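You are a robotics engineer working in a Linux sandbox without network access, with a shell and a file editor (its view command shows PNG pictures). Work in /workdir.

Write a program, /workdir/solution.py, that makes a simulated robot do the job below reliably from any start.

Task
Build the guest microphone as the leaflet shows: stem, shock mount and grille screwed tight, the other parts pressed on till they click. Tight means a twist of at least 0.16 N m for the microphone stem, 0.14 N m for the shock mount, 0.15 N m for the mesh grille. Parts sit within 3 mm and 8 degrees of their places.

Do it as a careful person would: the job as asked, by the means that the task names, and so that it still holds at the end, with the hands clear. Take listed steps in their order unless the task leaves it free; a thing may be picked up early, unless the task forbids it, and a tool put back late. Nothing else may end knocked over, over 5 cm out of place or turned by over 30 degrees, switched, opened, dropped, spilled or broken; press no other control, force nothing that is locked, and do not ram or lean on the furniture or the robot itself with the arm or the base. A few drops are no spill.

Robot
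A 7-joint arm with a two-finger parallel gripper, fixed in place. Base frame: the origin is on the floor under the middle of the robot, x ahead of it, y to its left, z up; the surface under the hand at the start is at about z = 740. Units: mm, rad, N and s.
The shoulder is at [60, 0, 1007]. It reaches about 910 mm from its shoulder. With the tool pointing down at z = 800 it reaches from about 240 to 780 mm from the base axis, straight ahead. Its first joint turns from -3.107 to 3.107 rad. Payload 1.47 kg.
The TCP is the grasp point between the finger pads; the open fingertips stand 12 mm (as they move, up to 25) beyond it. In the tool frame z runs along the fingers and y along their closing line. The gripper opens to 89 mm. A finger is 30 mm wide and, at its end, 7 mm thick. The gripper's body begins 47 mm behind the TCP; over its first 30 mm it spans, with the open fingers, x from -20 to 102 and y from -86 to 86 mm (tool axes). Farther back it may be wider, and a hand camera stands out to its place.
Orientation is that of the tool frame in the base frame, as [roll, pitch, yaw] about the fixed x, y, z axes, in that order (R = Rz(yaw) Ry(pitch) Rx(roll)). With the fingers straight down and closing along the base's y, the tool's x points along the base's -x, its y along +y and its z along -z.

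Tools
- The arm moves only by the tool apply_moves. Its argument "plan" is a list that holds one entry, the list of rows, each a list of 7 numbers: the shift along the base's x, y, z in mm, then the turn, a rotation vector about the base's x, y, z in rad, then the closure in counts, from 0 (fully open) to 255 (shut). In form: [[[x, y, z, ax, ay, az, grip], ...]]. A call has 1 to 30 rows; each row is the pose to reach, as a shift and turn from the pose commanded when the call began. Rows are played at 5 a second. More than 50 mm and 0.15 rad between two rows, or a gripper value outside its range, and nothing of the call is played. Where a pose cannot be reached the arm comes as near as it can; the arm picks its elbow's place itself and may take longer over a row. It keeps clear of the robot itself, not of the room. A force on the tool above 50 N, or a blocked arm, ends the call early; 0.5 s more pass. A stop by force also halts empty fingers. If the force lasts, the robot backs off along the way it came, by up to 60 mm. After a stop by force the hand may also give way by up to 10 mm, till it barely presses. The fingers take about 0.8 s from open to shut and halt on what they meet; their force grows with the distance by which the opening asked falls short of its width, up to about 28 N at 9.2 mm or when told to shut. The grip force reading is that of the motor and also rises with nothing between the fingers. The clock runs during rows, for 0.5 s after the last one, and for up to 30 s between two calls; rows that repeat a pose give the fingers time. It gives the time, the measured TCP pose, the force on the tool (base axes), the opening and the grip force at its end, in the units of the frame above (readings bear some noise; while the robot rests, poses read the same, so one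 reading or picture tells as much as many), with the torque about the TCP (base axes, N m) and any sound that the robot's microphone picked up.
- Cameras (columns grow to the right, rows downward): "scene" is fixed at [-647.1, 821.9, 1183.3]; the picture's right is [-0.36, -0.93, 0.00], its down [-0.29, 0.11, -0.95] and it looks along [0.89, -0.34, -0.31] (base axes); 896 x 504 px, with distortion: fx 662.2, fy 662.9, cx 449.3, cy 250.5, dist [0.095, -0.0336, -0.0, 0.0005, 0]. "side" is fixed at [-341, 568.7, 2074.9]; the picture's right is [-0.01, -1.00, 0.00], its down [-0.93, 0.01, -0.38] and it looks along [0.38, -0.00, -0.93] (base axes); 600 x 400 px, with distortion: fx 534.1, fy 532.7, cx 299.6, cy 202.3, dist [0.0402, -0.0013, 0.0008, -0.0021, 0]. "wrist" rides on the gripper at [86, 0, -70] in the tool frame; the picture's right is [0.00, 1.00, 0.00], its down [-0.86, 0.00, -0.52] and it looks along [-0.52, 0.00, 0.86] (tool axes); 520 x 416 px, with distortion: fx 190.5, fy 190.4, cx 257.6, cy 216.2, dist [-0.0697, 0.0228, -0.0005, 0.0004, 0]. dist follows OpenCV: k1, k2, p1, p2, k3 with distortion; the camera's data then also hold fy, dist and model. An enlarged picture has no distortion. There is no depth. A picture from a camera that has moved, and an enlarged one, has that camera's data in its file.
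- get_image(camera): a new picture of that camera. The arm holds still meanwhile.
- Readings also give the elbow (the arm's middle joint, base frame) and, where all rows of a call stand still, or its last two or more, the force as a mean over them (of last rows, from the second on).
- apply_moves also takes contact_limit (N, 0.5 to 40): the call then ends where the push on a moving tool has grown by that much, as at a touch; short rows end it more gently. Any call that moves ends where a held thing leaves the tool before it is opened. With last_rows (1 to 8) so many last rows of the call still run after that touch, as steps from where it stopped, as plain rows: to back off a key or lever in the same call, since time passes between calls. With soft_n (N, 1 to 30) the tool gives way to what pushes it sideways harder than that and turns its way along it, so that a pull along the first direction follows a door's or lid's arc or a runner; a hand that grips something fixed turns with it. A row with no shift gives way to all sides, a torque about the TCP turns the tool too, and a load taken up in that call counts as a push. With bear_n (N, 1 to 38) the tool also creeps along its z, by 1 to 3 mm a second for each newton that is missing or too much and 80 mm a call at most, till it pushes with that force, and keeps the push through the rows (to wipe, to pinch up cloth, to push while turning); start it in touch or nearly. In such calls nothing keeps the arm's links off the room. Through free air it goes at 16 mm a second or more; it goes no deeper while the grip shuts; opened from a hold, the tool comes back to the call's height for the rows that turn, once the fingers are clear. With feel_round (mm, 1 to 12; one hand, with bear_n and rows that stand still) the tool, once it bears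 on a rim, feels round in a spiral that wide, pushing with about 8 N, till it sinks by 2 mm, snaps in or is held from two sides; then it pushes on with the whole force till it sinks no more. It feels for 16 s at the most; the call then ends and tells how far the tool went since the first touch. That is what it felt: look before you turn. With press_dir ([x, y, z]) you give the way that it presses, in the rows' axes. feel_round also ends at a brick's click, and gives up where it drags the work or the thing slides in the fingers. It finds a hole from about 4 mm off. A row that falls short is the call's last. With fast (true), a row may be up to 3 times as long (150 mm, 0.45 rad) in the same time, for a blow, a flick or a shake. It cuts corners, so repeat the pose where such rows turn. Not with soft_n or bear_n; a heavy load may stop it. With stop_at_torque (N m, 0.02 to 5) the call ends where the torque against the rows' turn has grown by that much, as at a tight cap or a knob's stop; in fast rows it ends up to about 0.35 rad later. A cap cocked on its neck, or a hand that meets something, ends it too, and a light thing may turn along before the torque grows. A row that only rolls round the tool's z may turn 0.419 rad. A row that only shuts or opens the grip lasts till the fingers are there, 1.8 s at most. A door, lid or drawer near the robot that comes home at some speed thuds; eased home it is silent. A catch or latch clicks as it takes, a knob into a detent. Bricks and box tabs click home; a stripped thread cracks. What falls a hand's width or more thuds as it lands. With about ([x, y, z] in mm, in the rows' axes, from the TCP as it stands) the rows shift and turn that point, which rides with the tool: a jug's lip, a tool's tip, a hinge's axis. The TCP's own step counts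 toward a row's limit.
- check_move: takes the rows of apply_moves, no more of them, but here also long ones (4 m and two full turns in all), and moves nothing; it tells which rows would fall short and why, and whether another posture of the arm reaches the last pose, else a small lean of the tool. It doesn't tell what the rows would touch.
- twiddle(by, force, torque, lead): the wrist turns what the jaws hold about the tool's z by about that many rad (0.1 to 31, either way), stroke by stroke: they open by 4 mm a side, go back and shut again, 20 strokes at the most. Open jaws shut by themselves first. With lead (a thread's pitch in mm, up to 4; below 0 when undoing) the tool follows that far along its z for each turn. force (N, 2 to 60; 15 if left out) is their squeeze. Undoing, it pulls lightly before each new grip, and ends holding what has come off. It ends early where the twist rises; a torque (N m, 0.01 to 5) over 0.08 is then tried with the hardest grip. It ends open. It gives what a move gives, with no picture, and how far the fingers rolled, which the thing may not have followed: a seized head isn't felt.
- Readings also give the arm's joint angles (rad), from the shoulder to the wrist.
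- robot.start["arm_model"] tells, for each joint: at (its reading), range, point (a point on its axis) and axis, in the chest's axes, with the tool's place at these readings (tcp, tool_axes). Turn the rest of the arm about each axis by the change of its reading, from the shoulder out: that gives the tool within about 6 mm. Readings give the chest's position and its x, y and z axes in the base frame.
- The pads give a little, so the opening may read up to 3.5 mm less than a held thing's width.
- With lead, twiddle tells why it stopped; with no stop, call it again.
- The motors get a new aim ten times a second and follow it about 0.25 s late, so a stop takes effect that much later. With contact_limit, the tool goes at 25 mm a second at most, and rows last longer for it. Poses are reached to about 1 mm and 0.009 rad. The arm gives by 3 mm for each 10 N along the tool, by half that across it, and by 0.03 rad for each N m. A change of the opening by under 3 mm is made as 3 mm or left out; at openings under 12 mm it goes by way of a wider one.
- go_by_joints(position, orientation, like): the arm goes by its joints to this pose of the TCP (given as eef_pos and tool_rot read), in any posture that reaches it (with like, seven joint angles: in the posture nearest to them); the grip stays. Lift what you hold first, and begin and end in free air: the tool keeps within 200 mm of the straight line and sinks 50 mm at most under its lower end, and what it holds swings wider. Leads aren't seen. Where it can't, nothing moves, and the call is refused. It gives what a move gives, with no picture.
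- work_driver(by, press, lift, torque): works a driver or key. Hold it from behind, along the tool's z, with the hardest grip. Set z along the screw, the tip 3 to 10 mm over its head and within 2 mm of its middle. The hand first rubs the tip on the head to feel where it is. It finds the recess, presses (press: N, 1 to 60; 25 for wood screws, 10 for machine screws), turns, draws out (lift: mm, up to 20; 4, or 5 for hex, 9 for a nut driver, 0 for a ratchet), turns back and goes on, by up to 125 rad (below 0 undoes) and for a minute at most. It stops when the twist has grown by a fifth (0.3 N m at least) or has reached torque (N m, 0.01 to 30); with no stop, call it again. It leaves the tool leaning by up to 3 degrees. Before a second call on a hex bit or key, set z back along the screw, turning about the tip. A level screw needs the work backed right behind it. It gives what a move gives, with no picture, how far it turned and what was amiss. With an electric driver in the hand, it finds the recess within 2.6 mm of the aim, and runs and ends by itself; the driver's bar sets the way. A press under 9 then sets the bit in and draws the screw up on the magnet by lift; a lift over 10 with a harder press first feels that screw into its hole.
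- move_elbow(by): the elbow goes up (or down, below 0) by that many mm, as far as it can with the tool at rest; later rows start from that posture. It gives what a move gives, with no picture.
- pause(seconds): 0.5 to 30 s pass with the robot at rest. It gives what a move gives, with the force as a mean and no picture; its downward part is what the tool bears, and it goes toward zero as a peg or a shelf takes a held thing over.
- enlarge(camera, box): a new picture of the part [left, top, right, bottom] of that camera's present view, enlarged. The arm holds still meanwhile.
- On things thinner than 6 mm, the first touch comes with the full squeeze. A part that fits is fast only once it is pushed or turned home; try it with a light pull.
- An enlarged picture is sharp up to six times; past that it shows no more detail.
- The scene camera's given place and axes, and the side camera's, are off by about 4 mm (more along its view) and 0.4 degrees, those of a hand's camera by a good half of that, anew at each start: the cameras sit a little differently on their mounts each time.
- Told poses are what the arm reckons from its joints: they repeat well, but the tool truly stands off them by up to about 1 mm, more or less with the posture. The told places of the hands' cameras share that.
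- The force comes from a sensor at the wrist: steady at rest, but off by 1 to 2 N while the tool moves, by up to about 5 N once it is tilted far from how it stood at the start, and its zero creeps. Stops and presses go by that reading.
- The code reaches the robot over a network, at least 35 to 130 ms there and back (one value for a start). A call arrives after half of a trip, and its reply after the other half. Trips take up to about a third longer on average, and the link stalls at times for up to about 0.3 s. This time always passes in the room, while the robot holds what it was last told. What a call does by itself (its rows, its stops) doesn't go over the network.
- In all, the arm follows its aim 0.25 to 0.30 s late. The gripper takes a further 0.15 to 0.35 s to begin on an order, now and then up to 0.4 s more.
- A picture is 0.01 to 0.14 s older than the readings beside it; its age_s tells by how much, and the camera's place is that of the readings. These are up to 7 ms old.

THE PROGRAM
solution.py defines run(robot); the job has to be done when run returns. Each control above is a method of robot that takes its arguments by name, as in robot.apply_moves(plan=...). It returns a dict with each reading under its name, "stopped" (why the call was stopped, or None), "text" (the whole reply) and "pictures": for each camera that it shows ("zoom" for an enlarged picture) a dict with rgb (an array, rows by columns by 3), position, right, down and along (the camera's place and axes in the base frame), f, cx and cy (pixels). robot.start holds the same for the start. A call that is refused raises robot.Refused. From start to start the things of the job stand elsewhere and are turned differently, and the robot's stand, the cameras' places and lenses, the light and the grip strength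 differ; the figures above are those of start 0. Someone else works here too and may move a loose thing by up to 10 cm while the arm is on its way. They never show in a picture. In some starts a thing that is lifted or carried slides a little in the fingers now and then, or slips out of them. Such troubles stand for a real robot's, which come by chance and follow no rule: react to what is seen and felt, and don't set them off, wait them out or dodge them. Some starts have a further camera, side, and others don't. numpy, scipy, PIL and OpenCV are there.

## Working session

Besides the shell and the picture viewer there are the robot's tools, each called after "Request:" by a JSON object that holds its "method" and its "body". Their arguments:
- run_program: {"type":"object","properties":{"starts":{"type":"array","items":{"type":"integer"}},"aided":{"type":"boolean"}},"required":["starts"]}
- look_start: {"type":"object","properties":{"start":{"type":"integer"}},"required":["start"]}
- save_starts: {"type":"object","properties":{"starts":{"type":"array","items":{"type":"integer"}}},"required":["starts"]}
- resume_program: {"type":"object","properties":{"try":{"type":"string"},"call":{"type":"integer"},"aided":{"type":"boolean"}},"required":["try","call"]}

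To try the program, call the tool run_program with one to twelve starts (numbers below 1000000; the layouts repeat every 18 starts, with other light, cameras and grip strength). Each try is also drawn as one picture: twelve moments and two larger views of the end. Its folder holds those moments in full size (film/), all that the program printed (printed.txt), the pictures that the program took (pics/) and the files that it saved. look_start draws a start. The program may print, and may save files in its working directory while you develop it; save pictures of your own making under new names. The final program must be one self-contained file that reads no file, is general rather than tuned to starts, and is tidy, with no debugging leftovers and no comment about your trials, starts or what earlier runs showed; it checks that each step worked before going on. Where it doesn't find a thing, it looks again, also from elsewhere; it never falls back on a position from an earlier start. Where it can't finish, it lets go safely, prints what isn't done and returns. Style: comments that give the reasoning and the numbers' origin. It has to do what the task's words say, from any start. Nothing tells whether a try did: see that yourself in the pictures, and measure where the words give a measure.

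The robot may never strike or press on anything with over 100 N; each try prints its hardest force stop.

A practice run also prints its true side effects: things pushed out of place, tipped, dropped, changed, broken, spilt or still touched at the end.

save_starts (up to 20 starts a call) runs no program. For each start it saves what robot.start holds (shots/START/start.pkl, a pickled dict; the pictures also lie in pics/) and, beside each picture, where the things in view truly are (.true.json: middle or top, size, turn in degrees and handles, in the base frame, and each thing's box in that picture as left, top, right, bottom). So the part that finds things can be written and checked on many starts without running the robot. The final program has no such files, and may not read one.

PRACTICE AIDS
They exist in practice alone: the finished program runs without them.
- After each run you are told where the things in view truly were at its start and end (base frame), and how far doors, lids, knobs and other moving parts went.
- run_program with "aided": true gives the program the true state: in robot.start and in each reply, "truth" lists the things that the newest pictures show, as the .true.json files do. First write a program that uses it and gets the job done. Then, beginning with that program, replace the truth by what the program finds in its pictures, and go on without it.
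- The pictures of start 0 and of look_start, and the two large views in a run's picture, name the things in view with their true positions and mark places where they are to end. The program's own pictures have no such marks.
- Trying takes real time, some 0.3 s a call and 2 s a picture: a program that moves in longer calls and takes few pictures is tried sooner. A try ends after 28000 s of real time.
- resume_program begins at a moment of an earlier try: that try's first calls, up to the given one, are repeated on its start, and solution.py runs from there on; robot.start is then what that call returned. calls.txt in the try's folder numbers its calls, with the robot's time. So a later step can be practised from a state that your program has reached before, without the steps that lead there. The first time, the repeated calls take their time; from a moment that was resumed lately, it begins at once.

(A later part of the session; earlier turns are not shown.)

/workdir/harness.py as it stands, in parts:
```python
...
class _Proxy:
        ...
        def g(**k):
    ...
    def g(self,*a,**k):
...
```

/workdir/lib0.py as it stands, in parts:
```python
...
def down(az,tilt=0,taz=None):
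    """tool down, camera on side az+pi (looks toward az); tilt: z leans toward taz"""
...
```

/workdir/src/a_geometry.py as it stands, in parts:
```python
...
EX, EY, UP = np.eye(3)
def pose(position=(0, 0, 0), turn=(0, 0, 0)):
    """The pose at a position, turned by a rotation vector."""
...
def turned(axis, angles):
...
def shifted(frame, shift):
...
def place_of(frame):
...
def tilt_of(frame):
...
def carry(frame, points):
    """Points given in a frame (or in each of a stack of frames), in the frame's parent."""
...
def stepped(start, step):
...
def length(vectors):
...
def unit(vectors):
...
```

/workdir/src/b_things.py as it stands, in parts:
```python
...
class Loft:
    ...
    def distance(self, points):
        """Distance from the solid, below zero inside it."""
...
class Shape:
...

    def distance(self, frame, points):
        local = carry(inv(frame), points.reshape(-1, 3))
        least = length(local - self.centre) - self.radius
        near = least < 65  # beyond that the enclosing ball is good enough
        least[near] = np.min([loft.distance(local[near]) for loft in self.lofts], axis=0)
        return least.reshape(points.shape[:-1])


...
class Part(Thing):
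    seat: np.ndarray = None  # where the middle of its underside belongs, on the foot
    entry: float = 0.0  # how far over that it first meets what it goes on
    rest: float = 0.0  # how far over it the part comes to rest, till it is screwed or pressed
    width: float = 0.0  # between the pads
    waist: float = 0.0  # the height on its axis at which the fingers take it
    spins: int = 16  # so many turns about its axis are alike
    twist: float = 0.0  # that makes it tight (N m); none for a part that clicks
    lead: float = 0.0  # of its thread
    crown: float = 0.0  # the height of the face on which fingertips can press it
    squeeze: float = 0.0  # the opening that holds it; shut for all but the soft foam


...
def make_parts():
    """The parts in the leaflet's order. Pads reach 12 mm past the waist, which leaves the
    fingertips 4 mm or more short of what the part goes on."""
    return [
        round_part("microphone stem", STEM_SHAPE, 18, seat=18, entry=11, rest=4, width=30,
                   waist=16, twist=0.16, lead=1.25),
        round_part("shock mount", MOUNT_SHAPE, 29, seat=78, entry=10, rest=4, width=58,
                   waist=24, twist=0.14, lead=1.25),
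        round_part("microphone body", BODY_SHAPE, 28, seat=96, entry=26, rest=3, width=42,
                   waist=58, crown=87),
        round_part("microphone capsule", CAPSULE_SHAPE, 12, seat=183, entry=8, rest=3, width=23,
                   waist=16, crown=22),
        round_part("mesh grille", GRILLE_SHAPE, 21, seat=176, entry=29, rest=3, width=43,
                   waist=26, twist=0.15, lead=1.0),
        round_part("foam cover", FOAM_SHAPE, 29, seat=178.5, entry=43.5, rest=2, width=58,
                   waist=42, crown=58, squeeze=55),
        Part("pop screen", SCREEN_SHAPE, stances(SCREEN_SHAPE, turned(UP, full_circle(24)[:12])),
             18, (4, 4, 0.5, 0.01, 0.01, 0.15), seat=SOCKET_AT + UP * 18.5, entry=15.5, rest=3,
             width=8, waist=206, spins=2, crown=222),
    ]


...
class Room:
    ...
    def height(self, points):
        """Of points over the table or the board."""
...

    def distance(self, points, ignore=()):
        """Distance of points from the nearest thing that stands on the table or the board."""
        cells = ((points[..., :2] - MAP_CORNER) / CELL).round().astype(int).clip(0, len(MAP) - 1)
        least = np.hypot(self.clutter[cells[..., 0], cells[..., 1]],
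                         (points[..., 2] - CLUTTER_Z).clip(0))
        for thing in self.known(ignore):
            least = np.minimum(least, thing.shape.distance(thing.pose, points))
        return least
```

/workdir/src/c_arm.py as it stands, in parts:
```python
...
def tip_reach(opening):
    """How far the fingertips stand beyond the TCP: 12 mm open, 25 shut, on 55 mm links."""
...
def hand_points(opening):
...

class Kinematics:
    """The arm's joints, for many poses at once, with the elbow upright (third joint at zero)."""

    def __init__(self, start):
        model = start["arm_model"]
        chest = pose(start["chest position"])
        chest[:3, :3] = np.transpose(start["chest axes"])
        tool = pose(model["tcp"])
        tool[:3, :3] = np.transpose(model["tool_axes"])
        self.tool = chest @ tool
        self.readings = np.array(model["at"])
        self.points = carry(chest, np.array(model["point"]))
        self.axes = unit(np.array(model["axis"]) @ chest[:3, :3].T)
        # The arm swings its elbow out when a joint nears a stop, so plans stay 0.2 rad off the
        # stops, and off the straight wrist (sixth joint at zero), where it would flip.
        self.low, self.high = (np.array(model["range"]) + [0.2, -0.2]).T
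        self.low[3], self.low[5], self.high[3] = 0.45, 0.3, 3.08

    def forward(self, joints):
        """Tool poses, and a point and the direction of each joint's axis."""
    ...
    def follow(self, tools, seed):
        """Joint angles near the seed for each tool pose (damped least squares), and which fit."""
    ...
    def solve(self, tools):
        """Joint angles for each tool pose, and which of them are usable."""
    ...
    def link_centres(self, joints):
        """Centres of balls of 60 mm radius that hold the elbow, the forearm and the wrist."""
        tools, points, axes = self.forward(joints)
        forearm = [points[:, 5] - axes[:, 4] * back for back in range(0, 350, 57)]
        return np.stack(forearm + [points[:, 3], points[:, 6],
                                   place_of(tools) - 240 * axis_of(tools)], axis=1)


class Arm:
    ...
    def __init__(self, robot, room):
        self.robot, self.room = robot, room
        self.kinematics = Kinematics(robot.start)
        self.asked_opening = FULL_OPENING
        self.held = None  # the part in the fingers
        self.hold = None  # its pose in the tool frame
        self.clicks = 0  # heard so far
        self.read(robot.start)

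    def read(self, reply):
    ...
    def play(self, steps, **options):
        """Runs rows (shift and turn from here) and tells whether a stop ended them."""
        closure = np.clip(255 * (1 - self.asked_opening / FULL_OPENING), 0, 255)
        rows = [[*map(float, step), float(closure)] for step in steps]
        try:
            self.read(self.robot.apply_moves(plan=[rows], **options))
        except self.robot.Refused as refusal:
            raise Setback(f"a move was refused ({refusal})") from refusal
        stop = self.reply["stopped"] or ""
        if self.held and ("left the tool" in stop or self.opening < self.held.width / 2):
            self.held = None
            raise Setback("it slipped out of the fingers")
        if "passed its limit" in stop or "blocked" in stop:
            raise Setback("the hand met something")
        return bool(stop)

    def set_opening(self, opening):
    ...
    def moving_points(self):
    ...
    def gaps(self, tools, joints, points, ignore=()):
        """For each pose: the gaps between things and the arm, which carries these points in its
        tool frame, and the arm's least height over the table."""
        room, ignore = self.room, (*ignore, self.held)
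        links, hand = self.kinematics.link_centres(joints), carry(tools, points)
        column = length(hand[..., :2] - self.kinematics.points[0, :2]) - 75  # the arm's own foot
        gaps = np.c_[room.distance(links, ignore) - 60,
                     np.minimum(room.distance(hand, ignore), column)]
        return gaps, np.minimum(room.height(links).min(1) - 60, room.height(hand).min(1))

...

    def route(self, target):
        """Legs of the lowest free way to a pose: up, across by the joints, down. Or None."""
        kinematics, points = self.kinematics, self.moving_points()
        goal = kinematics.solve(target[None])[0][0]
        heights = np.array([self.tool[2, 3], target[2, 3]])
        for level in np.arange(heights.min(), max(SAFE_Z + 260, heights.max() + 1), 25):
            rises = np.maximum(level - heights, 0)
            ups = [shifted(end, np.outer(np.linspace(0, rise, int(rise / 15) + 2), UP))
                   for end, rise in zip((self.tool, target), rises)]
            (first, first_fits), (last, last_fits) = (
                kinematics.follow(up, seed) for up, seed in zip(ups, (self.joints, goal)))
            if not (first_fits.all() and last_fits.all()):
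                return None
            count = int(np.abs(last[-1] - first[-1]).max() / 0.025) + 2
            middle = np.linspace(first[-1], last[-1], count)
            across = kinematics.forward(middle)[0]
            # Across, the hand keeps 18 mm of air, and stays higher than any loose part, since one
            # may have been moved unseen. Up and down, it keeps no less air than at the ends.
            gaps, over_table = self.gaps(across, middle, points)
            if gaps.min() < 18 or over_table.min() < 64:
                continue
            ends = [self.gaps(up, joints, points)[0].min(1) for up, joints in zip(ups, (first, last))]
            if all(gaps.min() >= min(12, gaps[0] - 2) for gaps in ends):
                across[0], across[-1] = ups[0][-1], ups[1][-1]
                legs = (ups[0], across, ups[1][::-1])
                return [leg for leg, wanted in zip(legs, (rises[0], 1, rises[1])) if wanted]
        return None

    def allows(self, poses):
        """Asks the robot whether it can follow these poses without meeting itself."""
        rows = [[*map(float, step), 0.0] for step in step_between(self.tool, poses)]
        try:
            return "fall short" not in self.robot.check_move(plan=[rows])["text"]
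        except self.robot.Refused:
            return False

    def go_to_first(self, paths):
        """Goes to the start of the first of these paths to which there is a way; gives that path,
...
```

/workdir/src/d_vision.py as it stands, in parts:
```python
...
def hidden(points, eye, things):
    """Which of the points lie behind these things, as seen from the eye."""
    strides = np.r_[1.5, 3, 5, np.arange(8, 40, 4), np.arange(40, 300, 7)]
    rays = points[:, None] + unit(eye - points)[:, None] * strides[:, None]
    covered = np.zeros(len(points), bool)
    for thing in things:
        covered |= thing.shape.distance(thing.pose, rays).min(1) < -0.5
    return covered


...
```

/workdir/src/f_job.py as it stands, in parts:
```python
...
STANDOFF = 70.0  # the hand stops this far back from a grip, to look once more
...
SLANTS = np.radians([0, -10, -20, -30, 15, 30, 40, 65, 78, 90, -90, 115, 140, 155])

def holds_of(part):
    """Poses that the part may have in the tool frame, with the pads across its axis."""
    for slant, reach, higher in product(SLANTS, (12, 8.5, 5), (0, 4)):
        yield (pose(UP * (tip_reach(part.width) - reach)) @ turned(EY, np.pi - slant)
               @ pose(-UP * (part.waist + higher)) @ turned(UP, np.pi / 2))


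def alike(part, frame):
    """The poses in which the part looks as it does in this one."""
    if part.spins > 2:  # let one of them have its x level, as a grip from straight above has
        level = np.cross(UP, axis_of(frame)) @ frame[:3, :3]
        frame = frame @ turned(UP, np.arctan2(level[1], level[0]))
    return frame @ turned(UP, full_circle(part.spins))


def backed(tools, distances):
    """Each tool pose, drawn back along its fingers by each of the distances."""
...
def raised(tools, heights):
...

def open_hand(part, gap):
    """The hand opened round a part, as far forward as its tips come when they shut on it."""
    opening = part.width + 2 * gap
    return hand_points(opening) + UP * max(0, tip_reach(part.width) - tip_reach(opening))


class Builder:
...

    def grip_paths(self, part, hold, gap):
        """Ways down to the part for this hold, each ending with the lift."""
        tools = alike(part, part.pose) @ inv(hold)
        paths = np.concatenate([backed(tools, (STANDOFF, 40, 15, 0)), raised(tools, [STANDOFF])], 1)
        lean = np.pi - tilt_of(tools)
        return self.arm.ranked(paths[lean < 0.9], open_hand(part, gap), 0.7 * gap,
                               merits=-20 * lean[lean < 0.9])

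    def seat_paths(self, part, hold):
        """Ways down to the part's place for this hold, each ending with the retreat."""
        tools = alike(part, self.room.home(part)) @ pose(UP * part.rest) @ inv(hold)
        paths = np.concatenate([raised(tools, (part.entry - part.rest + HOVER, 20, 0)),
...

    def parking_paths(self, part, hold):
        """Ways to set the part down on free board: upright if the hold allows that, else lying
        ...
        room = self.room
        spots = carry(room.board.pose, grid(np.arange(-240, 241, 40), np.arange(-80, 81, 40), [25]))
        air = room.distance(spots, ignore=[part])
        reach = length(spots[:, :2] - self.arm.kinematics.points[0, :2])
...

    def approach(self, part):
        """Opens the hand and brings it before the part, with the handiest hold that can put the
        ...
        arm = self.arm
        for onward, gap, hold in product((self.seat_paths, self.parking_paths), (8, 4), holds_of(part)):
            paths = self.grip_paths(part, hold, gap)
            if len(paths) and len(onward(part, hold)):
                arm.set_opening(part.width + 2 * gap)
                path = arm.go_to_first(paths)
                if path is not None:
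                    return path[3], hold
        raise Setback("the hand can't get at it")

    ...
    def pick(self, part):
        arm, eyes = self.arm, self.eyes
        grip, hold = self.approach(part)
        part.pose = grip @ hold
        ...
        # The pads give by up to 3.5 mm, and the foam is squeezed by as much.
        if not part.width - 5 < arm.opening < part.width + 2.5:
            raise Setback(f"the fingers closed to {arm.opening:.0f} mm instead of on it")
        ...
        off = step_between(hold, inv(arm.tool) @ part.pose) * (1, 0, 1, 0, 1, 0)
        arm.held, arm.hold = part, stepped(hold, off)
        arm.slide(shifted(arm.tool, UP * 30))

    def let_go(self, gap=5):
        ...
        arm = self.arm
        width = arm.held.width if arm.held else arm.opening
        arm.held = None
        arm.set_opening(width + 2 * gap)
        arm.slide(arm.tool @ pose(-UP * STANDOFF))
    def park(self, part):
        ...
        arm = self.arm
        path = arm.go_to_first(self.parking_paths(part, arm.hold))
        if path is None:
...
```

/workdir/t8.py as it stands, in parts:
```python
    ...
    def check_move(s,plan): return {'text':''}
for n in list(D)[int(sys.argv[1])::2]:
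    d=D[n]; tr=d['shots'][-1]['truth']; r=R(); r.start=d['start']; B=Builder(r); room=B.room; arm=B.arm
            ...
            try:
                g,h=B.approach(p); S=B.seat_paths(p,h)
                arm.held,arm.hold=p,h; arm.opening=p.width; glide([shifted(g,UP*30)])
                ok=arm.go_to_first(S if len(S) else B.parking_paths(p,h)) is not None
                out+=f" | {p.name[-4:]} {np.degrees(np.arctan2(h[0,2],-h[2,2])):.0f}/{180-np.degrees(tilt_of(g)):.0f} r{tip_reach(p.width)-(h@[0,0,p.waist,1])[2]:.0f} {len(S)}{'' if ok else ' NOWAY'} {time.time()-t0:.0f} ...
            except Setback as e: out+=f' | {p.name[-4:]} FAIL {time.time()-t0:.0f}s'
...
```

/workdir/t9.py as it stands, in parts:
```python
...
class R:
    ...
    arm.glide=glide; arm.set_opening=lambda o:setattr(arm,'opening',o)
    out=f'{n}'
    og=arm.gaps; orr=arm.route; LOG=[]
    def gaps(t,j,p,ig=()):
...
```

```bash
cd /workdir && python - <<'E'
s=open('src/b_things.py').read()
s=s.replace('''    def distance(self, frame, points):
        local = carry(inv(frame), points.reshape(-1, 3))
        least = length(local - self.centre) - self.radius
        near = least < 65  # beyond that the enclosing ball is good enough
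''','''    def distance(self, frame, points, horizon):
        """Distance of points from the shape; beyond the horizon, from the ball round it."""
        local = carry(inv(frame), points.reshape(-1, 3))
        least = length(local - self.centre) - self.radius
        near = least < horizon
''').replace("def distance(self, points, ignore=()):","def distance(self, points, ignore=(), horizon=30):").replace("thing.shape.distance(thing.pose, points))","thing.shape.distance(thing.pose, points, horizon))")
open('src/b_things.py','w').write(s)
s=open('src/c_arm.py').read()
s=s.replace("room.distance(links, ignore) - 60","room.distance(links, ignore, horizon=90) - 60")
open('src/c_arm.py','w').write(s)
s=open('src/d_vision.py').read()
s=s.replace("thing.shape.distance(thing.pose, rays)","thing.shape.distance(thing.pose, rays, 0)")
open('src/d_vision.py','w').write(s)
s=open('src/f_job.py').read()
s=s.replace("room.distance(spots, ignore=[part])","room.distance(spots, ignore=[part], horizon=80)")
open('src/f_job.py','w').write(s)
E
(OMP_NUM_THREADS=1 python t8.py 0 > o0.txt 2>&1 &  OMP_NUM_THREADS=1 python t8.py 1 > o1.txt 2>&1; wait); cat o0.txt o1.txt
```

```text
0 | stem 65/30 r5 8 0s | ount 0/14 r12 14 0s | body 65/25 r12 9 0s | sule 0/0 r12 14 0s | ille 0/2 r12 14 0s | over 0/0 r12 14 0s | reen -30/30 r12 1 0s
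19 | stem 65/30 r5 5 0s | ount -30/30 r12 10 1s | body 65/25 r12 8 0s | sule 0/1 r12 15 0s | ille 0/15 r12 15 0s | over 0/9 r12 15 0s | reen -20/20 r12 1 0s
22 | stem FAIL 1s | ount 0/0 r12 14 0s | body 65/26 r12 9 0s | sule 0/20 r12 14 0s | ille 0/1 r12 14 0s | over -10/4 r12 14 0s | reen -10/10 r12 2 0s
24 | stem 65/30 r5 6 NOWAY 4s | ount 0/0 r12 15 0s | body 65/25 r12 9 0s | sule 0/1 r12 15 0s | ille 0/1 r12 15 0s | over 0/0 r12 15 0s | reen -20/20 r12 1 0s
26 | stem 65/30 r5 7 0s | ount 0/1 r12 15 0s | body 65/25 r12 9 0s | sule 0/1 r12 15 0s | ille 0/1 r12 15 0s | over 0/0 r12 15 0s | reen -10/10 r12 2 0s
28 | stem -90/6 r12 0 1s | ount -10/11 r12 15 NOWAY 2s | body 65/25 r12 9 0s | sule 0/2 r12 15 0s | ille 0/1 r12 15 0s | over 0/0 r12 15 0s | reen -10/10 r12 2 0s
30 | stem FAIL 1s | ount 0/0 r12 15 0s | body 65/25 r12 8 0s | sule 0/1 r12 15 0s | ille 0/1 r12 15 0s | over 0/0 r12 15 0s | reen -20/20 r12 1 0s
32 | stem 90/5 r12 0 1s | ount 0/1 r12 14 0s | body 65/17 r12 10 0s | sule 0/2 r12 14 0s | ille 0/2 r12 14 0s | over 0/0 r12 14 0s | reen 0/0 r12 2 0s
35 | stem 65/30 r5 6 0s | ount -20/14 r12 15 NOWAY 1s | body 65/26 r12 8 0s | sule 0/0 r12 15 0s | ille 0/2 r12 15 0s | over 0/0 r12 15 0s | reen -20/20 r12 1 0s
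3 | stem 65/30 r5 6 0s | ount 0/0 r12 14 0s | body 65/25 r12 11 0s | sule 0/0 r12 14 0s | ille 0/2 r12 14 0s | over 0/0 r12 14 0s | reen 0/0 r12 2 0s
20 | stem 65/30 r5 7 0s | ount 0/0 r12 15 0s | body 65/25 r12 8 0s | sule 0/1 r12 15 0s | ille 0/1 r12 15 0s | over 0/0 r12 15 0s | reen -30/30 r12 1 0s
23 | stem 90/5 r12 0 1s | ount 0/0 r12 14 0s | body 90/0 r12 4 0s | sule 0/0 r12 14 0s | ille 0/1 r12 14 0s | over 0/9 r8 14 0s | reen -10/10 r12 2 0s
25 | stem 90/5 r8 0 1s | ount 0/0 r12 15 0s | body 65/34 r5 8 0s | sule 0/0 r12 15 0s | ille 0/1 r12 15 0s | over 0/0 r12 15 0s | reen -30/30 r12 1 0s
27 | stem 78/18 r8 1 0s | ount -30/7 r12 10 1s | body 65/25 r12 8 0s | sule -90/2 r8 8 0s | ille 0/1 r12 15 0s | over 0/0 r12 15 0s | reen -20/20 r12 1 0s
29 | stem 65/31 r3 6 0s | ount 0/0 r12 14 0s | body 65/26 r12 10 0s | sule 0/0 r12 14 0s | ille 0/1 r12 14 0s | over 0/0 r12 14 0s | reen 0/0 r12 2 0s
31 | stem 65/31 r5 7 0s | ount 0/0 r12 15 0s | body 90/23 r5 4 0s | sule 0/0 r12 15 0s | ille -10/0 r12 15 0s | over 0/11 r12 15 0s | reen -20/20 r12 1 0s
33 | stem FAIL 1s | ount 0/0 r12 15 0s | body 78/12 r12 7 0s | sule 0/0 r12 15 0s | ille 0/1 r12 15 0s | over 0/0 r12 15 0s | reen 0/0 r12 2 0s
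```

```bash
cd /workdir && python - <<'E'
s=open('/workdir/t8.py').read()
s=s.replace("for n in list(D)[int(sys.argv[1])::2]:","for n in [22,30,33]:")
s=s[:s.index("    out=f'{n}'")]+'''
    p=room.parts[0]; print(n,p.pose[:3,2:].T)
    for h in holds_of(p):
        tools=alike(p,p.pose)@inv(h); lean=np.pi-tilt_of(tools); i=lean.argmin()
        if lean[i]>0.9: continue
        path=np.concatenate([backed(tools, (STANDOFF, 40, 15, 0)), raised(tools, [STANDOFF])], 1)[i]
        pts=open_hand(p,8); hh=room.height(carry(path,pts)).min()
        if hh<0: continue
        q,ok=arm.kinematics.solve(path); g,_=arm.gaps(path,q,pts); k=np.unravel_index(g.argmin(),g.shape)
        print(f'  {np.degrees(np.arctan2(h[0,2],-h[2,2])):.0f} lean {np.degrees(lean[i]):.0f} ground {hh:.1f} ik {ok*1} {q[3]} gap {g.min():.1f} at {k[0]} {pts[k[1]-10]}',len(B.seat_paths(p,h)),len(B.parking_paths(p,h)))
'''
open('/workdir/t9.py','w').write(s)
E
python t9.py | cut -c1-200
```

```text
22 [[  0.89   0.45  -0.08]
 [362.78 478.27 763.16]]
  65 lean 30 ground 1.0 ik [0 0 1 1 1] [0.9  1.1  0.   0.9  0.21 1.63 0.39] gap -64.9 at 3 [  80.     15.   -133.52] 6 0
  65 lean 30 ground 0.6 ik [0 0 1 1 1] [0.89 1.12 0.   0.85 0.21 1.65 0.39] gap -63.8 at 0 [  80.     15.   -133.52] 7 39
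  65 lean 30 ground 4.0 ik [0 0 1 1 1] [0.9  1.1  0.   0.87 0.21 1.64 0.39] gap -68.1 at 3 [  80.     15.   -133.52] 6 61
  65 lean 30 ground 3.7 ik [0 0 1 1 1] [0.89 1.13 0.   0.82 0.21 1.67 0.39] gap -61.2 at 0 [  80.     15.   -133.52] 7 41
  78 lean 17 ground 3.3 ik [1 1 1 1 1] [0.94 0.82 0.   1.37 0.14 1.22 0.4 ] gap -44.0 at 2 [  80.     15.   -133.52] 0 79
  78 lean 17 ground 3.0 ik [1 1 1 1 1] [0.94 0.83 0.   1.35 0.14 1.23 0.4 ] gap -47.9 at 2 [  80.     15.   -133.52] 0 78
  78 lean 17 ground 6.7 ik [1 1 1 1 1] [0.94 0.82 0.   1.36 0.14 1.23 0.4 ] gap -44.6 at 2 [  80.     15.   -133.52] 1 78
  78 lean 17 ground 6.4 ik [1 1 1 1 1] [0.93 0.83 0.   1.34 0.14 1.24 0.4 ] gap -48.5 at 2 [  80.     15.   -133.52] 1 78
  90 lean 5 ground 2.6 ik [1 1 1 1 1] [0.98 0.66 0.   1.67 0.05 0.89 0.47] gap -33.3 at 0 [ 88.    17.   -86.52] 0 81
  90 lean 5 ground 2.3 ik [1 1 1 1 1] [0.97 0.67 0.   1.65 0.05 0.89 0.47] gap -33.4 at 0 [ 88.    17.   -86.52] 0 81
  90 lean 5 ground 6.1 ik [1 1 1 1 1] [0.98 0.66 0.   1.67 0.05 0.89 0.47] gap -36.8 at 0 [ 88.    17.   -86.52] 0 82
  90 lean 5 ground 5.7 ik [1 1 1 1 1] [0.97 0.67 0.   1.65 0.05 0.9  0.47] gap -36.3 at 0 [ 88.    17.   -86.52] 0 82
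  90 lean 5 ground 9.6 ik [1 1 1 1 1] [0.98 0.65 0.   1.66 0.05 0.9  0.47] gap -38.2 at 0 [ 88.    17.   -86.52] 0 82
  90 lean 5 ground 9.2 ik [1 1 1 1 1] [0.97 0.66 0.   1.65 0.05 0.91 0.47] gap -37.1 at 0 [ 88.    17.   -86.52] 0 82
  -90 lean 5 ground 2.6 ik [1 1 1 1 1] [ 0.98  0.66  0.    1.67  0.05  0.88 -2.67] gap -6.4 at 2 [  80.     15.   -133.52] 0 71
  -90 lean 5 ground 2.3 ik [1 1 1 1 1] [ 0.97  0.67  0.    1.65  0.05  0.89 -2.67] gap -10.4 at 2 [  80.     15.   -133.52] 0 72
  -90 lean 5 ground 6.1 ik [1 1 1 1 1] [ 0.98  0.66  0.    1.67  0.05  0.89 -2.67] gap -6.3 at 2 [  80.     15.   -133.52] 0 72
  -90 lean 5 ground 5.7 ik [1 1 1 1 1] [ 0.97  0.67  0.    1.65  0.05  0.9  -2.67] gap -10.3 at 2 [  80.     15.   -133.52] 0 72
  -90 lean 5 ground 9.6 ik [1 1 1 1 1] [ 0.98  0.65  0.    1.66  0.05  0.9  -2.67] gap -6.2 at 3 [  80.     15.   -133.52] 0 72
  -90 lean 5 ground 9.2 ik [1 1 1 1 1] [ 0.97  0.66  0.    1.65  0.05  0.91 -2.67] gap -10.2 at 3 [  80.     15.   -133.52] 0 72
  115 lean 20 ground 2.7 ik [1 1 1 1 1] [ 1.    0.5   0.    2.07 -0.58  0.32  1.06] gap -12.9 at 3 [-15.   -37.   -19.33] 0 0
  115 lean 20 ground 2.3 ik [1 1 1 1 1] [ 1.    0.5   0.    2.05 -0.57  0.33  1.05] gap -9.2 at 3 [-15.   -37.   -19.33] 0 0
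  115 lean 20 ground 5.9 ik [1 1 1 1 1] [ 1.    0.48  0.    2.07 -0.57  0.33  1.06] gap -9.0 at 1 [-15.   -30.    24.67] 0 47
  115 lean 20 ground 5.6 ik [1 1 1 1 1] [ 1.    0.49  0.    2.06 -0.57  0.33  1.04] gap -5.9 at 1 [-15.   -30.    24.67] 0 48
  140 lean 45 ground 1.7 ik [1 1 1 1 1] [ 1.06  0.48  0.    2.12 -1.92  0.43  2.39] gap -22.2 at 3 [-15.   -37.   -19.33] 0 0
  140 lean 45 ground 1.3 ik [1 1 1 1 1] [ 1.06  0.49  0.    2.11 -1.92  0.43  2.38] gap -21.8 at 2 [-15.   -37.   -19.33] 0 0
30 [[  0.27   0.96  -0.1 ]
 [ 77.89 553.73 762.15]]
  65 lean 30 ground 2.7 ik [0 0 1 1 1] [1.48 1.14 0.   0.8  0.1  1.72 0.18] gap -40.7 at 3 [  80.     15.   -113.52] 6 46
  65 lean 30 ground 2.3 ik [0 0 1 1 1] [1.48 1.18 0.   0.74 0.1  1.75 0.18] gap -41.8 at 3 [  80.     15.   -113.52] 7 49
  78 lean 17 ground 2.0 ik [1 1 1 1 1] [1.51 0.82 0.   1.37 0.07 1.25 0.18] gap -38.3 at 0 [  80.    -15.   -113.52] 1 59
  78 lean 17 ground 1.6 ik [1 1 1 1 1] [1.5  0.83 0.   1.35 0.07 1.26 0.18] gap -29.2 at 1 [  80.    -15.   -133.52] 1 57
  78 lean 17 ground 5.4 ik [1 1 1 1 1] [1.5  0.82 0.   1.36 0.07 1.26 0.18] gap -37.5 at 0 [  80.    -15.   -113.52] 2 59
  78 lean 17 ground 5.0 ik [1 1 1 1 1] [1.5  0.83 0.   1.34 0.07 1.27 0.18] gap -32.1 at 1 [  80.    -15.   -133.52] 2 57
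  90 lean 5 ground 1.3 ik [1 1 1 1 1] [1.52 0.65 0.   1.7  0.03 0.89 0.21] gap -23.1 at 0 [ 104.    -17.   -100.52] 0 67
  90 lean 5 ground 0.9 ik [1 1 1 1 1] [1.52 0.66 0.   1.68 0.03 0.9  0.21] gap -26.8 at 0 [ 104.    -17.   -100.52] 0 65
  90 lean 5 ground 4.7 ik [1 1 1 1 1] [1.52 0.64 0.   1.69 0.03 0.9  0.21] gap -22.2 at 0 [ 104.    -17.   -100.52] 0 67
  90 lean 5 ground 4.4 ik [1 1 1 1 1] [1.52 0.65 0.   1.67 0.03 0.91 0.21] gap -25.6 at 0 [104.   -17.   -86.52] 0 65
  90 lean 5 ground 8.2 ik [1 1 1 1 1] [1.52 0.64 0.   1.69 0.03 0.91 0.21] gap -22.9 at 0 [104.   -17.   -86.52] 0 67
  90 lean 5 ground 7.8 ik [1 1 1 1 1] [1.52 0.65 0.   1.67 0.03 0.91 0.21] gap -26.9 at 0 [104.   -17.   -86.52] 0 65
  -90 lean 5 ground 1.3 ik [0 0 0 0 0] [ 1.52  0.65  0.    1.7   0.03  0.89 -2.93] gap 8.2 at 2 [  0.   -23.    24.67] 0 64
  -90 lean 5 ground 0.9 ik [0 0 0 0 0] [ 1.52  0.66  0.    1.68  0.03  0.9  -2.93] gap 8.2 at 2 [ 15.   -23.    24.67] 0 62
  -90 lean 5 ground 4.7 ik [0 0 0 0 0] [ 1.52  0.64  0.    1.69  0.03  0.9  -2.93] gap 8.0 at 3 [ 15.   -23.    16.67] 0 64
  -90 lean 5 ground 4.4 ik [0 0 0 0 0] [ 1.52  0.65  0.    1.67  0.03  0.91 -2.93] gap 8.0 at 3 [ 15.   -23.    16.67] 0 62
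  -90 lean 5 ground 8.2 ik [0 0 0 0 0] [ 1.52  0.64  0.    1.69  0.03  0.91 -2.93] gap 8.2 at 3 [ 15.   -23.    16.67] 0 64
  -90 lean 5 ground 7.8 ik [0 0 0 0 0] [ 1.52  0.65  0.    1.67  0.03  0.91 -2.93] gap 8.2 at 3 [ 15.   -23.    16.67] 0 62
  115 lean 20 ground 1.6 ik [1 0 0 0 1] [ 1.52  0.46  0.    2.16 -0.38  0.2   0.59] gap 8.0 at 3 [ 0.   23.   16.67] 0 0
  115 lean 20 ground 1.2 ik [1 0 0 0 1] [ 1.52  0.47  0.    2.14 -0.37  0.21  0.58] gap 8.0 at 2 [-15.    23.    24.67] 0 0
  115 lean 20 ground 4.9 ik [1 0 0 0 1] [ 1.52  0.45  0.    2.16 -0.37  0.21  0.58] gap 8.0 at 3 [-7.5  23.   16.67] 0 52
  115 lean 20 ground 4.5 ik [1 0 0 0 1] [ 1.52  0.46  0.    2.15 -0.36  0.21  0.57] gap 8.0 at 3 [-7.5  23.   16.67] 0 51
  140 lean 45 ground 0.5 ik [0 0 0 0 0] [ 1.53  0.46  0.    2.12 -2.46  0.26  2.64] gap 8.0 at 2 [-7.5  23.   24.67] 0 0
  140 lean 45 ground 0.2 ik [0 0 0 0 0] [ 1.52  0.47  0.    2.1  -2.45  0.25  2.63] gap 8.0 at 2 [-7.5  23.   24.67] 0 0
33 [[ -0.13  -0.99  -0.09]
 [221.48 416.6  762.9 ]]
  65 lean 30 ground 0.5 ik [0 0 0 0 0] [1.29 0.2  0.   2.47 2.18 0.09 0.83] gap -7.2 at 3 [-15.   -30.    24.67] 5 0
  65 lean 30 ground 0.1 ik [0 0 0 0 0] [1.29 0.19 0.   2.49 2.19 0.1  0.81] gap -4.2 at 3 [-15.   -30.    24.67] 5 27
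  65 lean 30 ground 3.5 ik [0 0 0 0 0] [1.29 0.18 0.   2.49 2.16 0.09 0.85] gap -0.9 at 3 [ -7.5  -30.    24.67] 5 56
  65 lean 30 ground 3.1 ik [0 0 0 0 0] [1.29 0.17 0.   2.5  2.17 0.1  0.84] gap 0.3 at 3 [-15.   -30.    24.67] 5 25
  78 lean 17 ground 2.8 ik [0 0 0 0 1] [1.27 0.16 0.   2.61 0.64 0.09 2.33] gap -7.1 at 3 [-15.   -30.    24.67] 0 61
  78 lean 17 ground 2.4 ik [0 0 0 0 1] [1.27 0.15 0.   2.62 0.66 0.09 2.31] gap -3.9 at 3 [-15.   -30.    24.67] 0 63
  78 lean 17 ground 6.2 ik [1 0 0 0 1] [1.26 0.14 0.   2.62 0.61 0.1  2.36] gap -6.2 at 3 [-15.   -30.    24.67] 0 62
  78 lean 17 ground 5.8 ik [1 0 0 0 1] [1.26 0.14 0.   2.63 0.63 0.09 2.34] gap -3.1 at 3 [-15.   -30.    24.67] 0 63
  90 lean 5 ground 2.1 ik [1 1 1 1 1] [1.19 0.2  0.   2.48 0.06 0.38 2.83] gap -6.5 at 3 [-15.   -30.    24.67] 0 70
  90 lean 5 ground 1.7 ik [1 1 1 1 1] [1.19 0.19 0.   2.49 0.07 0.37 2.82] gap -3.3 at 3 [-15.   -30.    24.67] 0 69
  90 lean 5 ground 5.5 ik [1 1 1 1 1] [1.19 0.19 0.   2.48 0.06 0.39 2.83] gap -6.2 at 3 [-15.   -30.    24.67] 0 70
  90 lean 5 ground 5.2 ik [1 1 1 1 1] [1.19 0.18 0.   2.49 0.06 0.38 2.83] gap -3.1 at 3 [-15.   -30.    24.67] 0 69
  90 lean 5 ground 9.0 ik [1 1 1 1 1] [1.19 0.18 0.   2.48 0.06 0.4  2.83] gap -6.0 at 3 [-15.   -30.    24.67] 0 70
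  90 lean 5 ground 8.7 ik [1 1 1 1 1] [1.19 0.17 0.   2.49 0.06 0.39 2.83] gap -2.8 at 3 [-15.   -30.    24.67] 0 69
  -90 lean 5 ground 2.1 ik [1 1 1 1 1] [ 1.19  0.2   0.    2.48  0.06  0.38 -0.31] gap -6.5 at 3 [15.   30.   24.67] 0 66
  -90 lean 5 ground 1.7 ik [1 1 1 1 1] [ 1.19  0.19  0.    2.49  0.07  0.37 -0.32] gap -3.3 at 3 [15.   30.   24.67] 0 64
  -90 lean 5 ground 5.5 ik [1 1 1 1 1] [ 1.19  0.19  0.    2.48  0.06  0.39 -0.31] gap -6.2 at 3 [15.   30.   24.67] 0 66
  -90 lean 5 ground 5.2 ik [1 1 1 1 1] [ 1.19  0.18  0.    2.49  0.06  0.38 -0.32] gap -3.1 at 3 [15.   30.   24.67] 0 64
  -90 lean 5 ground 9.0 ik [1 1 1 1 1] [ 1.19  0.18  0.    2.48  0.06  0.4  -0.31] gap -6.0 at 3 [15.   30.   24.67] 0 66
  -90 lean 5 ground 8.7 ik [1 1 1 1 1] [ 1.19  0.17  0.    2.49  0.06  0.39 -0.32] gap -2.8 at 3 [15.   30.   24.67] 0 64
  115 lean 20 ground 2.4 ik [0 0 0 0 0] [ 1.23  0.43  0.    2.03 -0.08  1.02  2.98] gap -6.2 at 2 [-15.   -30.    24.67] 0 0
  115 lean 20 ground 2.0 ik [0 0 0 0 0] [ 1.23  0.42  0.    2.05 -0.09  1.01  2.98] gap -3.1 at 2 [-15.   -30.    24.67] 0 0
  115 lean 20 ground 5.7 ik [0 0 0 0 0] [ 1.23  0.43  0.    2.02 -0.08  1.03  2.98] gap -5.7 at 3 [-15.   -30.    16.67] 0 46
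  115 lean 20 ground 5.3 ik [0 0 0 0 0] [ 1.23  0.42  0.    2.04 -0.08  1.02  2.98] gap -2.6 at 3 [-15.   -30.    16.67] 0 46
  140 lean 45 ground 1.3 ik [0 0 0 0 0] [ 1.27  0.82  0.    1.46 -0.12  1.63  3.01] gap -11.3 at 2 [-15.   -30.    16.67] 0 0
  140 lean 45 ground 0.9 ik [0 0 0 0 0] [ 1.27  0.81  0.    1.49 -0.12  1.62  3.01] gap -8.3 at 2 [-15.   -30.    16.67] 0 0
```

```bash
cd /workdir && python - <<'E'
s=open('src/c_arm.py').read()
s=s.replace('''        # The arm swings its elbow out when a joint nears a stop, so plans stay 0.2 rad off the
        # stops, and off the straight wrist (sixth joint at zero), where it would flip.
        self.low, self.high = (np.array(model["range"]) + [0.2, -0.2]).T
        self.low[3], self.low[5], self.high[3] = 0.45, 0.3, 3.08
''','''        # Plans stay off the stops, the stretched elbow and the straight wrist (sixth joint at
        # zero), where the wrist would flip.
        self.low, self.high = (np.array(model["range"]) + [0.08, -0.08]).T
        self.low[3], self.low[5] = 0.45, 0.25
''')
s=s.replace('''        """Centres of balls of 60 mm radius that hold the elbow, the forearm and the wrist."""
''','''        """Centres of balls that hold the forearm, the elbow and the wrist."""
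''').replace('''class Kinematics:
''','''LINK_RADII = np.array([55.0] * 7 + [60, 55, 48])


class Kinematics:
''').replace("room.distance(links, ignore, horizon=90) - 60","room.distance(links, ignore, horizon=90) - LINK_RADII").replace("room.height(links).min(1) - 60,","(room.height(links) - LINK_RADII).min(1),")
a=s.index('    def route('); b=s.index('    def allows')
s=s[:a]+'''    def climb(self, tool, joints, points, inward):
        """The way up from a pose, perhaps sloping towards the robot, as far as it is in reach
        and has 12 mm of air (or, less a little, as much as at its foot). Gives poses and joints."""
        slope = UP + inward * unit((self.kinematics.points[0] - place_of(tool)) * (1, 1, 0))
        tools = shifted(tool, np.outer(np.arange(0, 460, 10), slope))
        joints, fits = self.kinematics.follow(tools, joints)
        gaps = self.gaps(tools, joints, points)[0].min(1)
        good = fits & (joints[:, 3] > 0.4) & (gaps >= min(12, gaps[0] - 2))
        count = 1 + np.argmin(np.append(good[1:], False))
        return tools[:count], joints[:count]

    def route(self, target):
        """Legs of the lowest free way to a pose: up, across by the joints, down. Or None."""
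        kinematics, points = self.kinematics, self.moving_points()
        ends = (self.tool, self.joints), (target, kinematics.solve(target[None])[0][0])
        lowest = min(self.tool[2, 3], target[2, 3])
        for slopes in product((0, 0.7), repeat=2):
            climbs = [self.climb(*end, points, slope) for end, slope in zip(ends, slopes)]
            for level in lowest + np.arange(0, 400, 30):
                (up, first), (down, last) = (
                    (tools[:count], joints[count - 1]) for tools, joints in climbs
                    for count in [max(1, np.sum(tools[:, 2, 3] < level + 5))])
                middle = np.linspace(first, last, int(np.abs(last - first).max() / 0.03) + 2)
                across = kinematics.forward(middle)[0]
                # Across, the hand keeps 18 mm of air (less only near an end that has less), and
                # stays over the height of loose parts, since one may have been moved unseen.
                gaps, heights = self.gaps(across, middle, points)
                gaps, way = gaps.min(1), np.abs(middle - first).max(1)
                needed = np.minimum(gaps[0] - 1 + 25 * way, gaps[-1] - 1 + 25 * (way[-1] - way))
                if np.all(gaps >= np.clip(needed, 3, 18)) and heights.min() > 64:
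                    across[0], across[-1] = up[-1], down[-1]
                    return [leg for leg in (up, across, down[::-1]) if len(leg) > 1]
        return None

'''+s[b:]
open('src/c_arm.py','w').write(s)

s=open('src/b_things.py').read()
s=s.replace('''    width: float = 0.0  # between the pads
    waist: float = 0.0  # the height on its axis at which the fingers take it
    spins: int = 16  # so many turns about its axis are alike
''','''    width: float = 0.0  # between the pads
    waist: float = 0.0  # the height on its axis at which the fingers take it
    other_grips: tuple = ()  # more widths and waists, for when it lies awkwardly
    spins: int = 32  # so many turns about its axis are alike
''').replace("waist=16, twist=0.16, lead=1.25)","waist=16, other_grips=((16, 38),), twist=0.16, lead=1.25)").replace("waist=58, crown=87)","waist=58, other_grips=((42, 40), (42, 20)), crown=87)")
open('src/b_things.py','w').write(s)

s=open('src/f_job.py').read()
a=s.index('def holds_of'); b=s.index('def alike')
s=s[:a]+'''def holds_of(part):
    """Poses that the part may have in the tool frame, each with the width between the pads."""
    for width, waist in ((part.width, part.waist), *part.other_grips):
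        for slant, reach, higher in product(SLANTS, (12, 8.5, 5), (0, 4)):
            hold = (pose(UP * (tip_reach(width) - reach)) @ turned(EY, np.pi - slant)
                    @ pose(-UP * (waist + higher)) @ turned(UP, np.pi / 2))
            if part.shape.distance(hold, hand_points(width + 3), 5).min() > 0.5:
                yield hold, width


'''+s[b:]
s=s.replace('''def open_hand(part, gap):
    """The hand opened round a part, as far forward as its tips come when they shut on it."""
    opening = part.width + 2 * gap
    return hand_points(opening) + UP * max(0, tip_reach(part.width) - tip_reach(opening))''','''def open_hand(width, gap):
    """The hand opened round a width, as far forward as its tips come when they shut on it."""
    opening = width + 2 * gap
    return hand_points(opening) + UP * max(0, tip_reach(width) - tip_reach(opening))''')
s=s.replace("def grip_paths(self, part, hold, gap)","def grip_paths(self, part, hold, width, gap)").replace("def seat_paths(self, part, hold)","def seat_paths(self, part, hold, width)").replace("def parking_paths(self, part, hold)","def parking_paths(self, part, hold, width)").replace("open_hand(part, ","open_hand(width, ")
s=s.replace('''        for onward, gap, hold in product((self.seat_paths, self.parking_paths), (8, 4), holds_of(part)):
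            paths = self.grip_paths(part, hold, gap)
            if len(paths) and len(onward(part, hold)):
                arm.set_opening(part.width + 2 * gap)
                path = arm.go_to_first(paths)
                if path is not None:
                    return path[3], hold
''','''        for onward, gap, (hold, width) in product((self.seat_paths, self.parking_paths), (8, 4),
                                                  holds_of(part)):
            paths = self.grip_paths(part, hold, width, gap)
            if len(paths) and len(onward(part, hold, width)):
                arm.set_opening(width + 2 * gap)
                path = arm.go_to_first(paths)
                if path is not None:
                    return path[3], hold, width
''').replace("grip, hold = self.approach(part)","grip, hold, width = self.approach(part)").replace("if not part.width - 5 < arm.opening < part.width + 2.5:","if not width - 5 < arm.opening < width + 2.5:").replace("arm.held, arm.hold = part, stepped(hold, off)","arm.held, arm.hold, arm.held_width = part, stepped(hold, off), width")
s=s.replace('''        width = arm.held.width if arm.held else arm.opening
        arm.held = None
        arm.set_opening(width + 2 * gap)''','''        width = arm.held_width if arm.held else arm.opening
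        arm.held = None
        arm.set_opening(width + 2 * gap)''').replace("(part, arm.hold)","(part, arm.hold, arm.held_width)")
open('src/f_job.py','w').write(s)
s=open('src/c_arm.py').read()
s=s.replace("self.opening < self.held.width / 2","self.opening < self.held_width / 2").replace("        self.hold = None  # its pose in the tool frame\n","        self.hold = None  # its pose in the tool frame\n        self.held_width = 0.0\n")
open('src/c_arm.py','w').write(s)
s=open('t8.py').read()
s=s.replace("g,h=B.approach(p); S=B.seat_paths(p,h)","g,h,w=B.approach(p); S=B.seat_paths(p,h,w)").replace("arm.opening=p.width","arm.opening=w").replace("B.parking_paths(p,h)","B.parking_paths(p,h,w)").replace("r{tip_reach(p.width)-(h@[0,0,p.waist,1])[2]:.0f}","w{arm.opening:.0f}")
open('t8.py','w').write(s)
E
(OMP_NUM_THREADS=1 python t8.py 0 > o0.txt 2>&1 &  OMP_NUM_THREADS=1 python t8.py 1 > o1.txt 2>&1; wait); cat o0.txt o1.txt
```

```text
0 | stem 65/30 w30 16 0s | ount 0/14 w58 30 0s | body 65/25 w42 18 0s | sule 0/0 w23 30 0s | ille 0/2 w43 30 0s | over 0/0 w58 30 0s | reen -30/30 w8 1 1s
19 | stem 65/30 w30 14 0s | ount -30/30 w58 22 1s | body 65/25 w42 18 0s | sule 0/1 w23 30 0s | ille 0/15 w43 30 0s | over 0/9 w58 30 0s | reen -20/20 w8 1 0s
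22 | stem -90/12 w30 0 1s | ount 0/0 w58 30 0s | body 65/26 w42 21 0s | sule 0/20 w23 30 0s | ille 0/1 w43 30 0s | over -10/5 w58 31 0s | reen -10/10 w8 2 0s
24 | stem 65/30 w30 17 1s | ount 0/0 w58 30 0s | body 65/25 w42 19 1s | sule 0/1 w23 30 0s | ille 0/1 w43 30 0s | over 0/0 w58 30 0s | reen -20/20 w8 1 0s
26 | stem 65/30 w30 16 0s | ount 0/1 w58 31 0s | body 65/25 w42 20 0s | sule 0/1 w23 31 0s | ille 0/1 w43 31 0s | over 0/0 w58 31 0s | reen -10/10 w8 2 0s
28 | stem -90/6 w30 0 1s | ount 0/1 w58 31 0s | body 65/25 w42 20 0s | sule 0/2 w23 31 0s | ille 0/1 w43 31 0s | over 0/0 w58 31 0s | reen -10/10 w8 2 0s
30 | stem 90/12 w16 3 1s | ount 0/0 w58 30 0s | body 65/25 w42 18 0s | sule 0/1 w23 30 0s | ille 0/1 w43 30 0s | over 0/0 w58 30 0s | reen -20/20 w8 1 0s
32 | stem 90/5 w16 1 1s | ount 0/1 w58 30 0s | body 65/17 w42 22 0s | sule 0/2 w23 30 0s | ille 0/2 w43 30 0s | over 0/0 w58 30 0s | reen 0/0 w8 2 0s
35 | stem 65/30 w30 15 0s | ount -20/14 w58 31 1s | body 65/26 w42 18 0s | sule 0/0 w23 30 0s | ille 0/2 w43 30 0s | over 0/0 w58 30 0s | reen -20/20 w8 1 0s
3 | stem 65/30 w30 16 0s | ount 0/0 w58 30 0s | body 65/25 w42 24 0s | sule 0/0 w23 30 0s | ille 0/2 w43 30 0s | over 0/0 w58 30 0s | reen 0/0 w8 2 0s
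20 | stem 65/30 w30 16 0s | ount 0/0 w58 30 0s | body 65/25 w42 17 0s | sule 0/1 w23 30 0s | ille 0/1 w43 30 0s | over 0/0 w58 30 0s | reen -30/30 w8 1 1s
23 | stem 90/12 w16 1 1s | ount 0/0 w58 30 0s | body 78/17 w42 15 1s | sule 0/0 w23 30 0s | ille 0/1 w43 30 0s | over 0/9 w58 30 0s | reen -10/10 w8 2 0s
25 | stem 90/12 w16 1 1s | ount 0/0 w58 30 0s | body 65/28 w42 17 0s | sule 0/0 w23 30 0s | ille 0/1 w43 30 0s | over 0/0 w58 30 0s | reen -30/30 w8 1 1s
27 | stem 78/18 w30 3 0s | ount -30/7 w58 22 1s | body 65/25 w42 18 0s | sule 90/2 w23 12 0s | ille 0/1 w43 30 0s | over 0/0 w58 30 0s | reen -20/20 w8 1 0s
29 | stem 65/31 w30 14 0s | ount 0/0 w58 30 0s | body 65/26 w42 22 0s | sule 0/0 w23 30 0s | ille 0/1 w43 30 0s | over 0/0 w58 30 0s | reen 0/0 w8 2 0s
31 | stem 65/31 w30 17 0s | ount 0/0 w58 30 0s | body 78/17 w42 16 0s | sule 0/0 w23 30 0s | ille -10/0 w43 30 0s | over 0/11 w58 30 0s | reen -20/20 w8 1 0s
33 | stem 90/5 w16 0 2s | ount 0/0 w58 30 0s | body 78/12 w42 16 1s | sule 0/0 w23 30 0s | ille 0/1 w43 30 0s | over 0/0 w58 30 0s | reen 0/0 w8 2 0s
```

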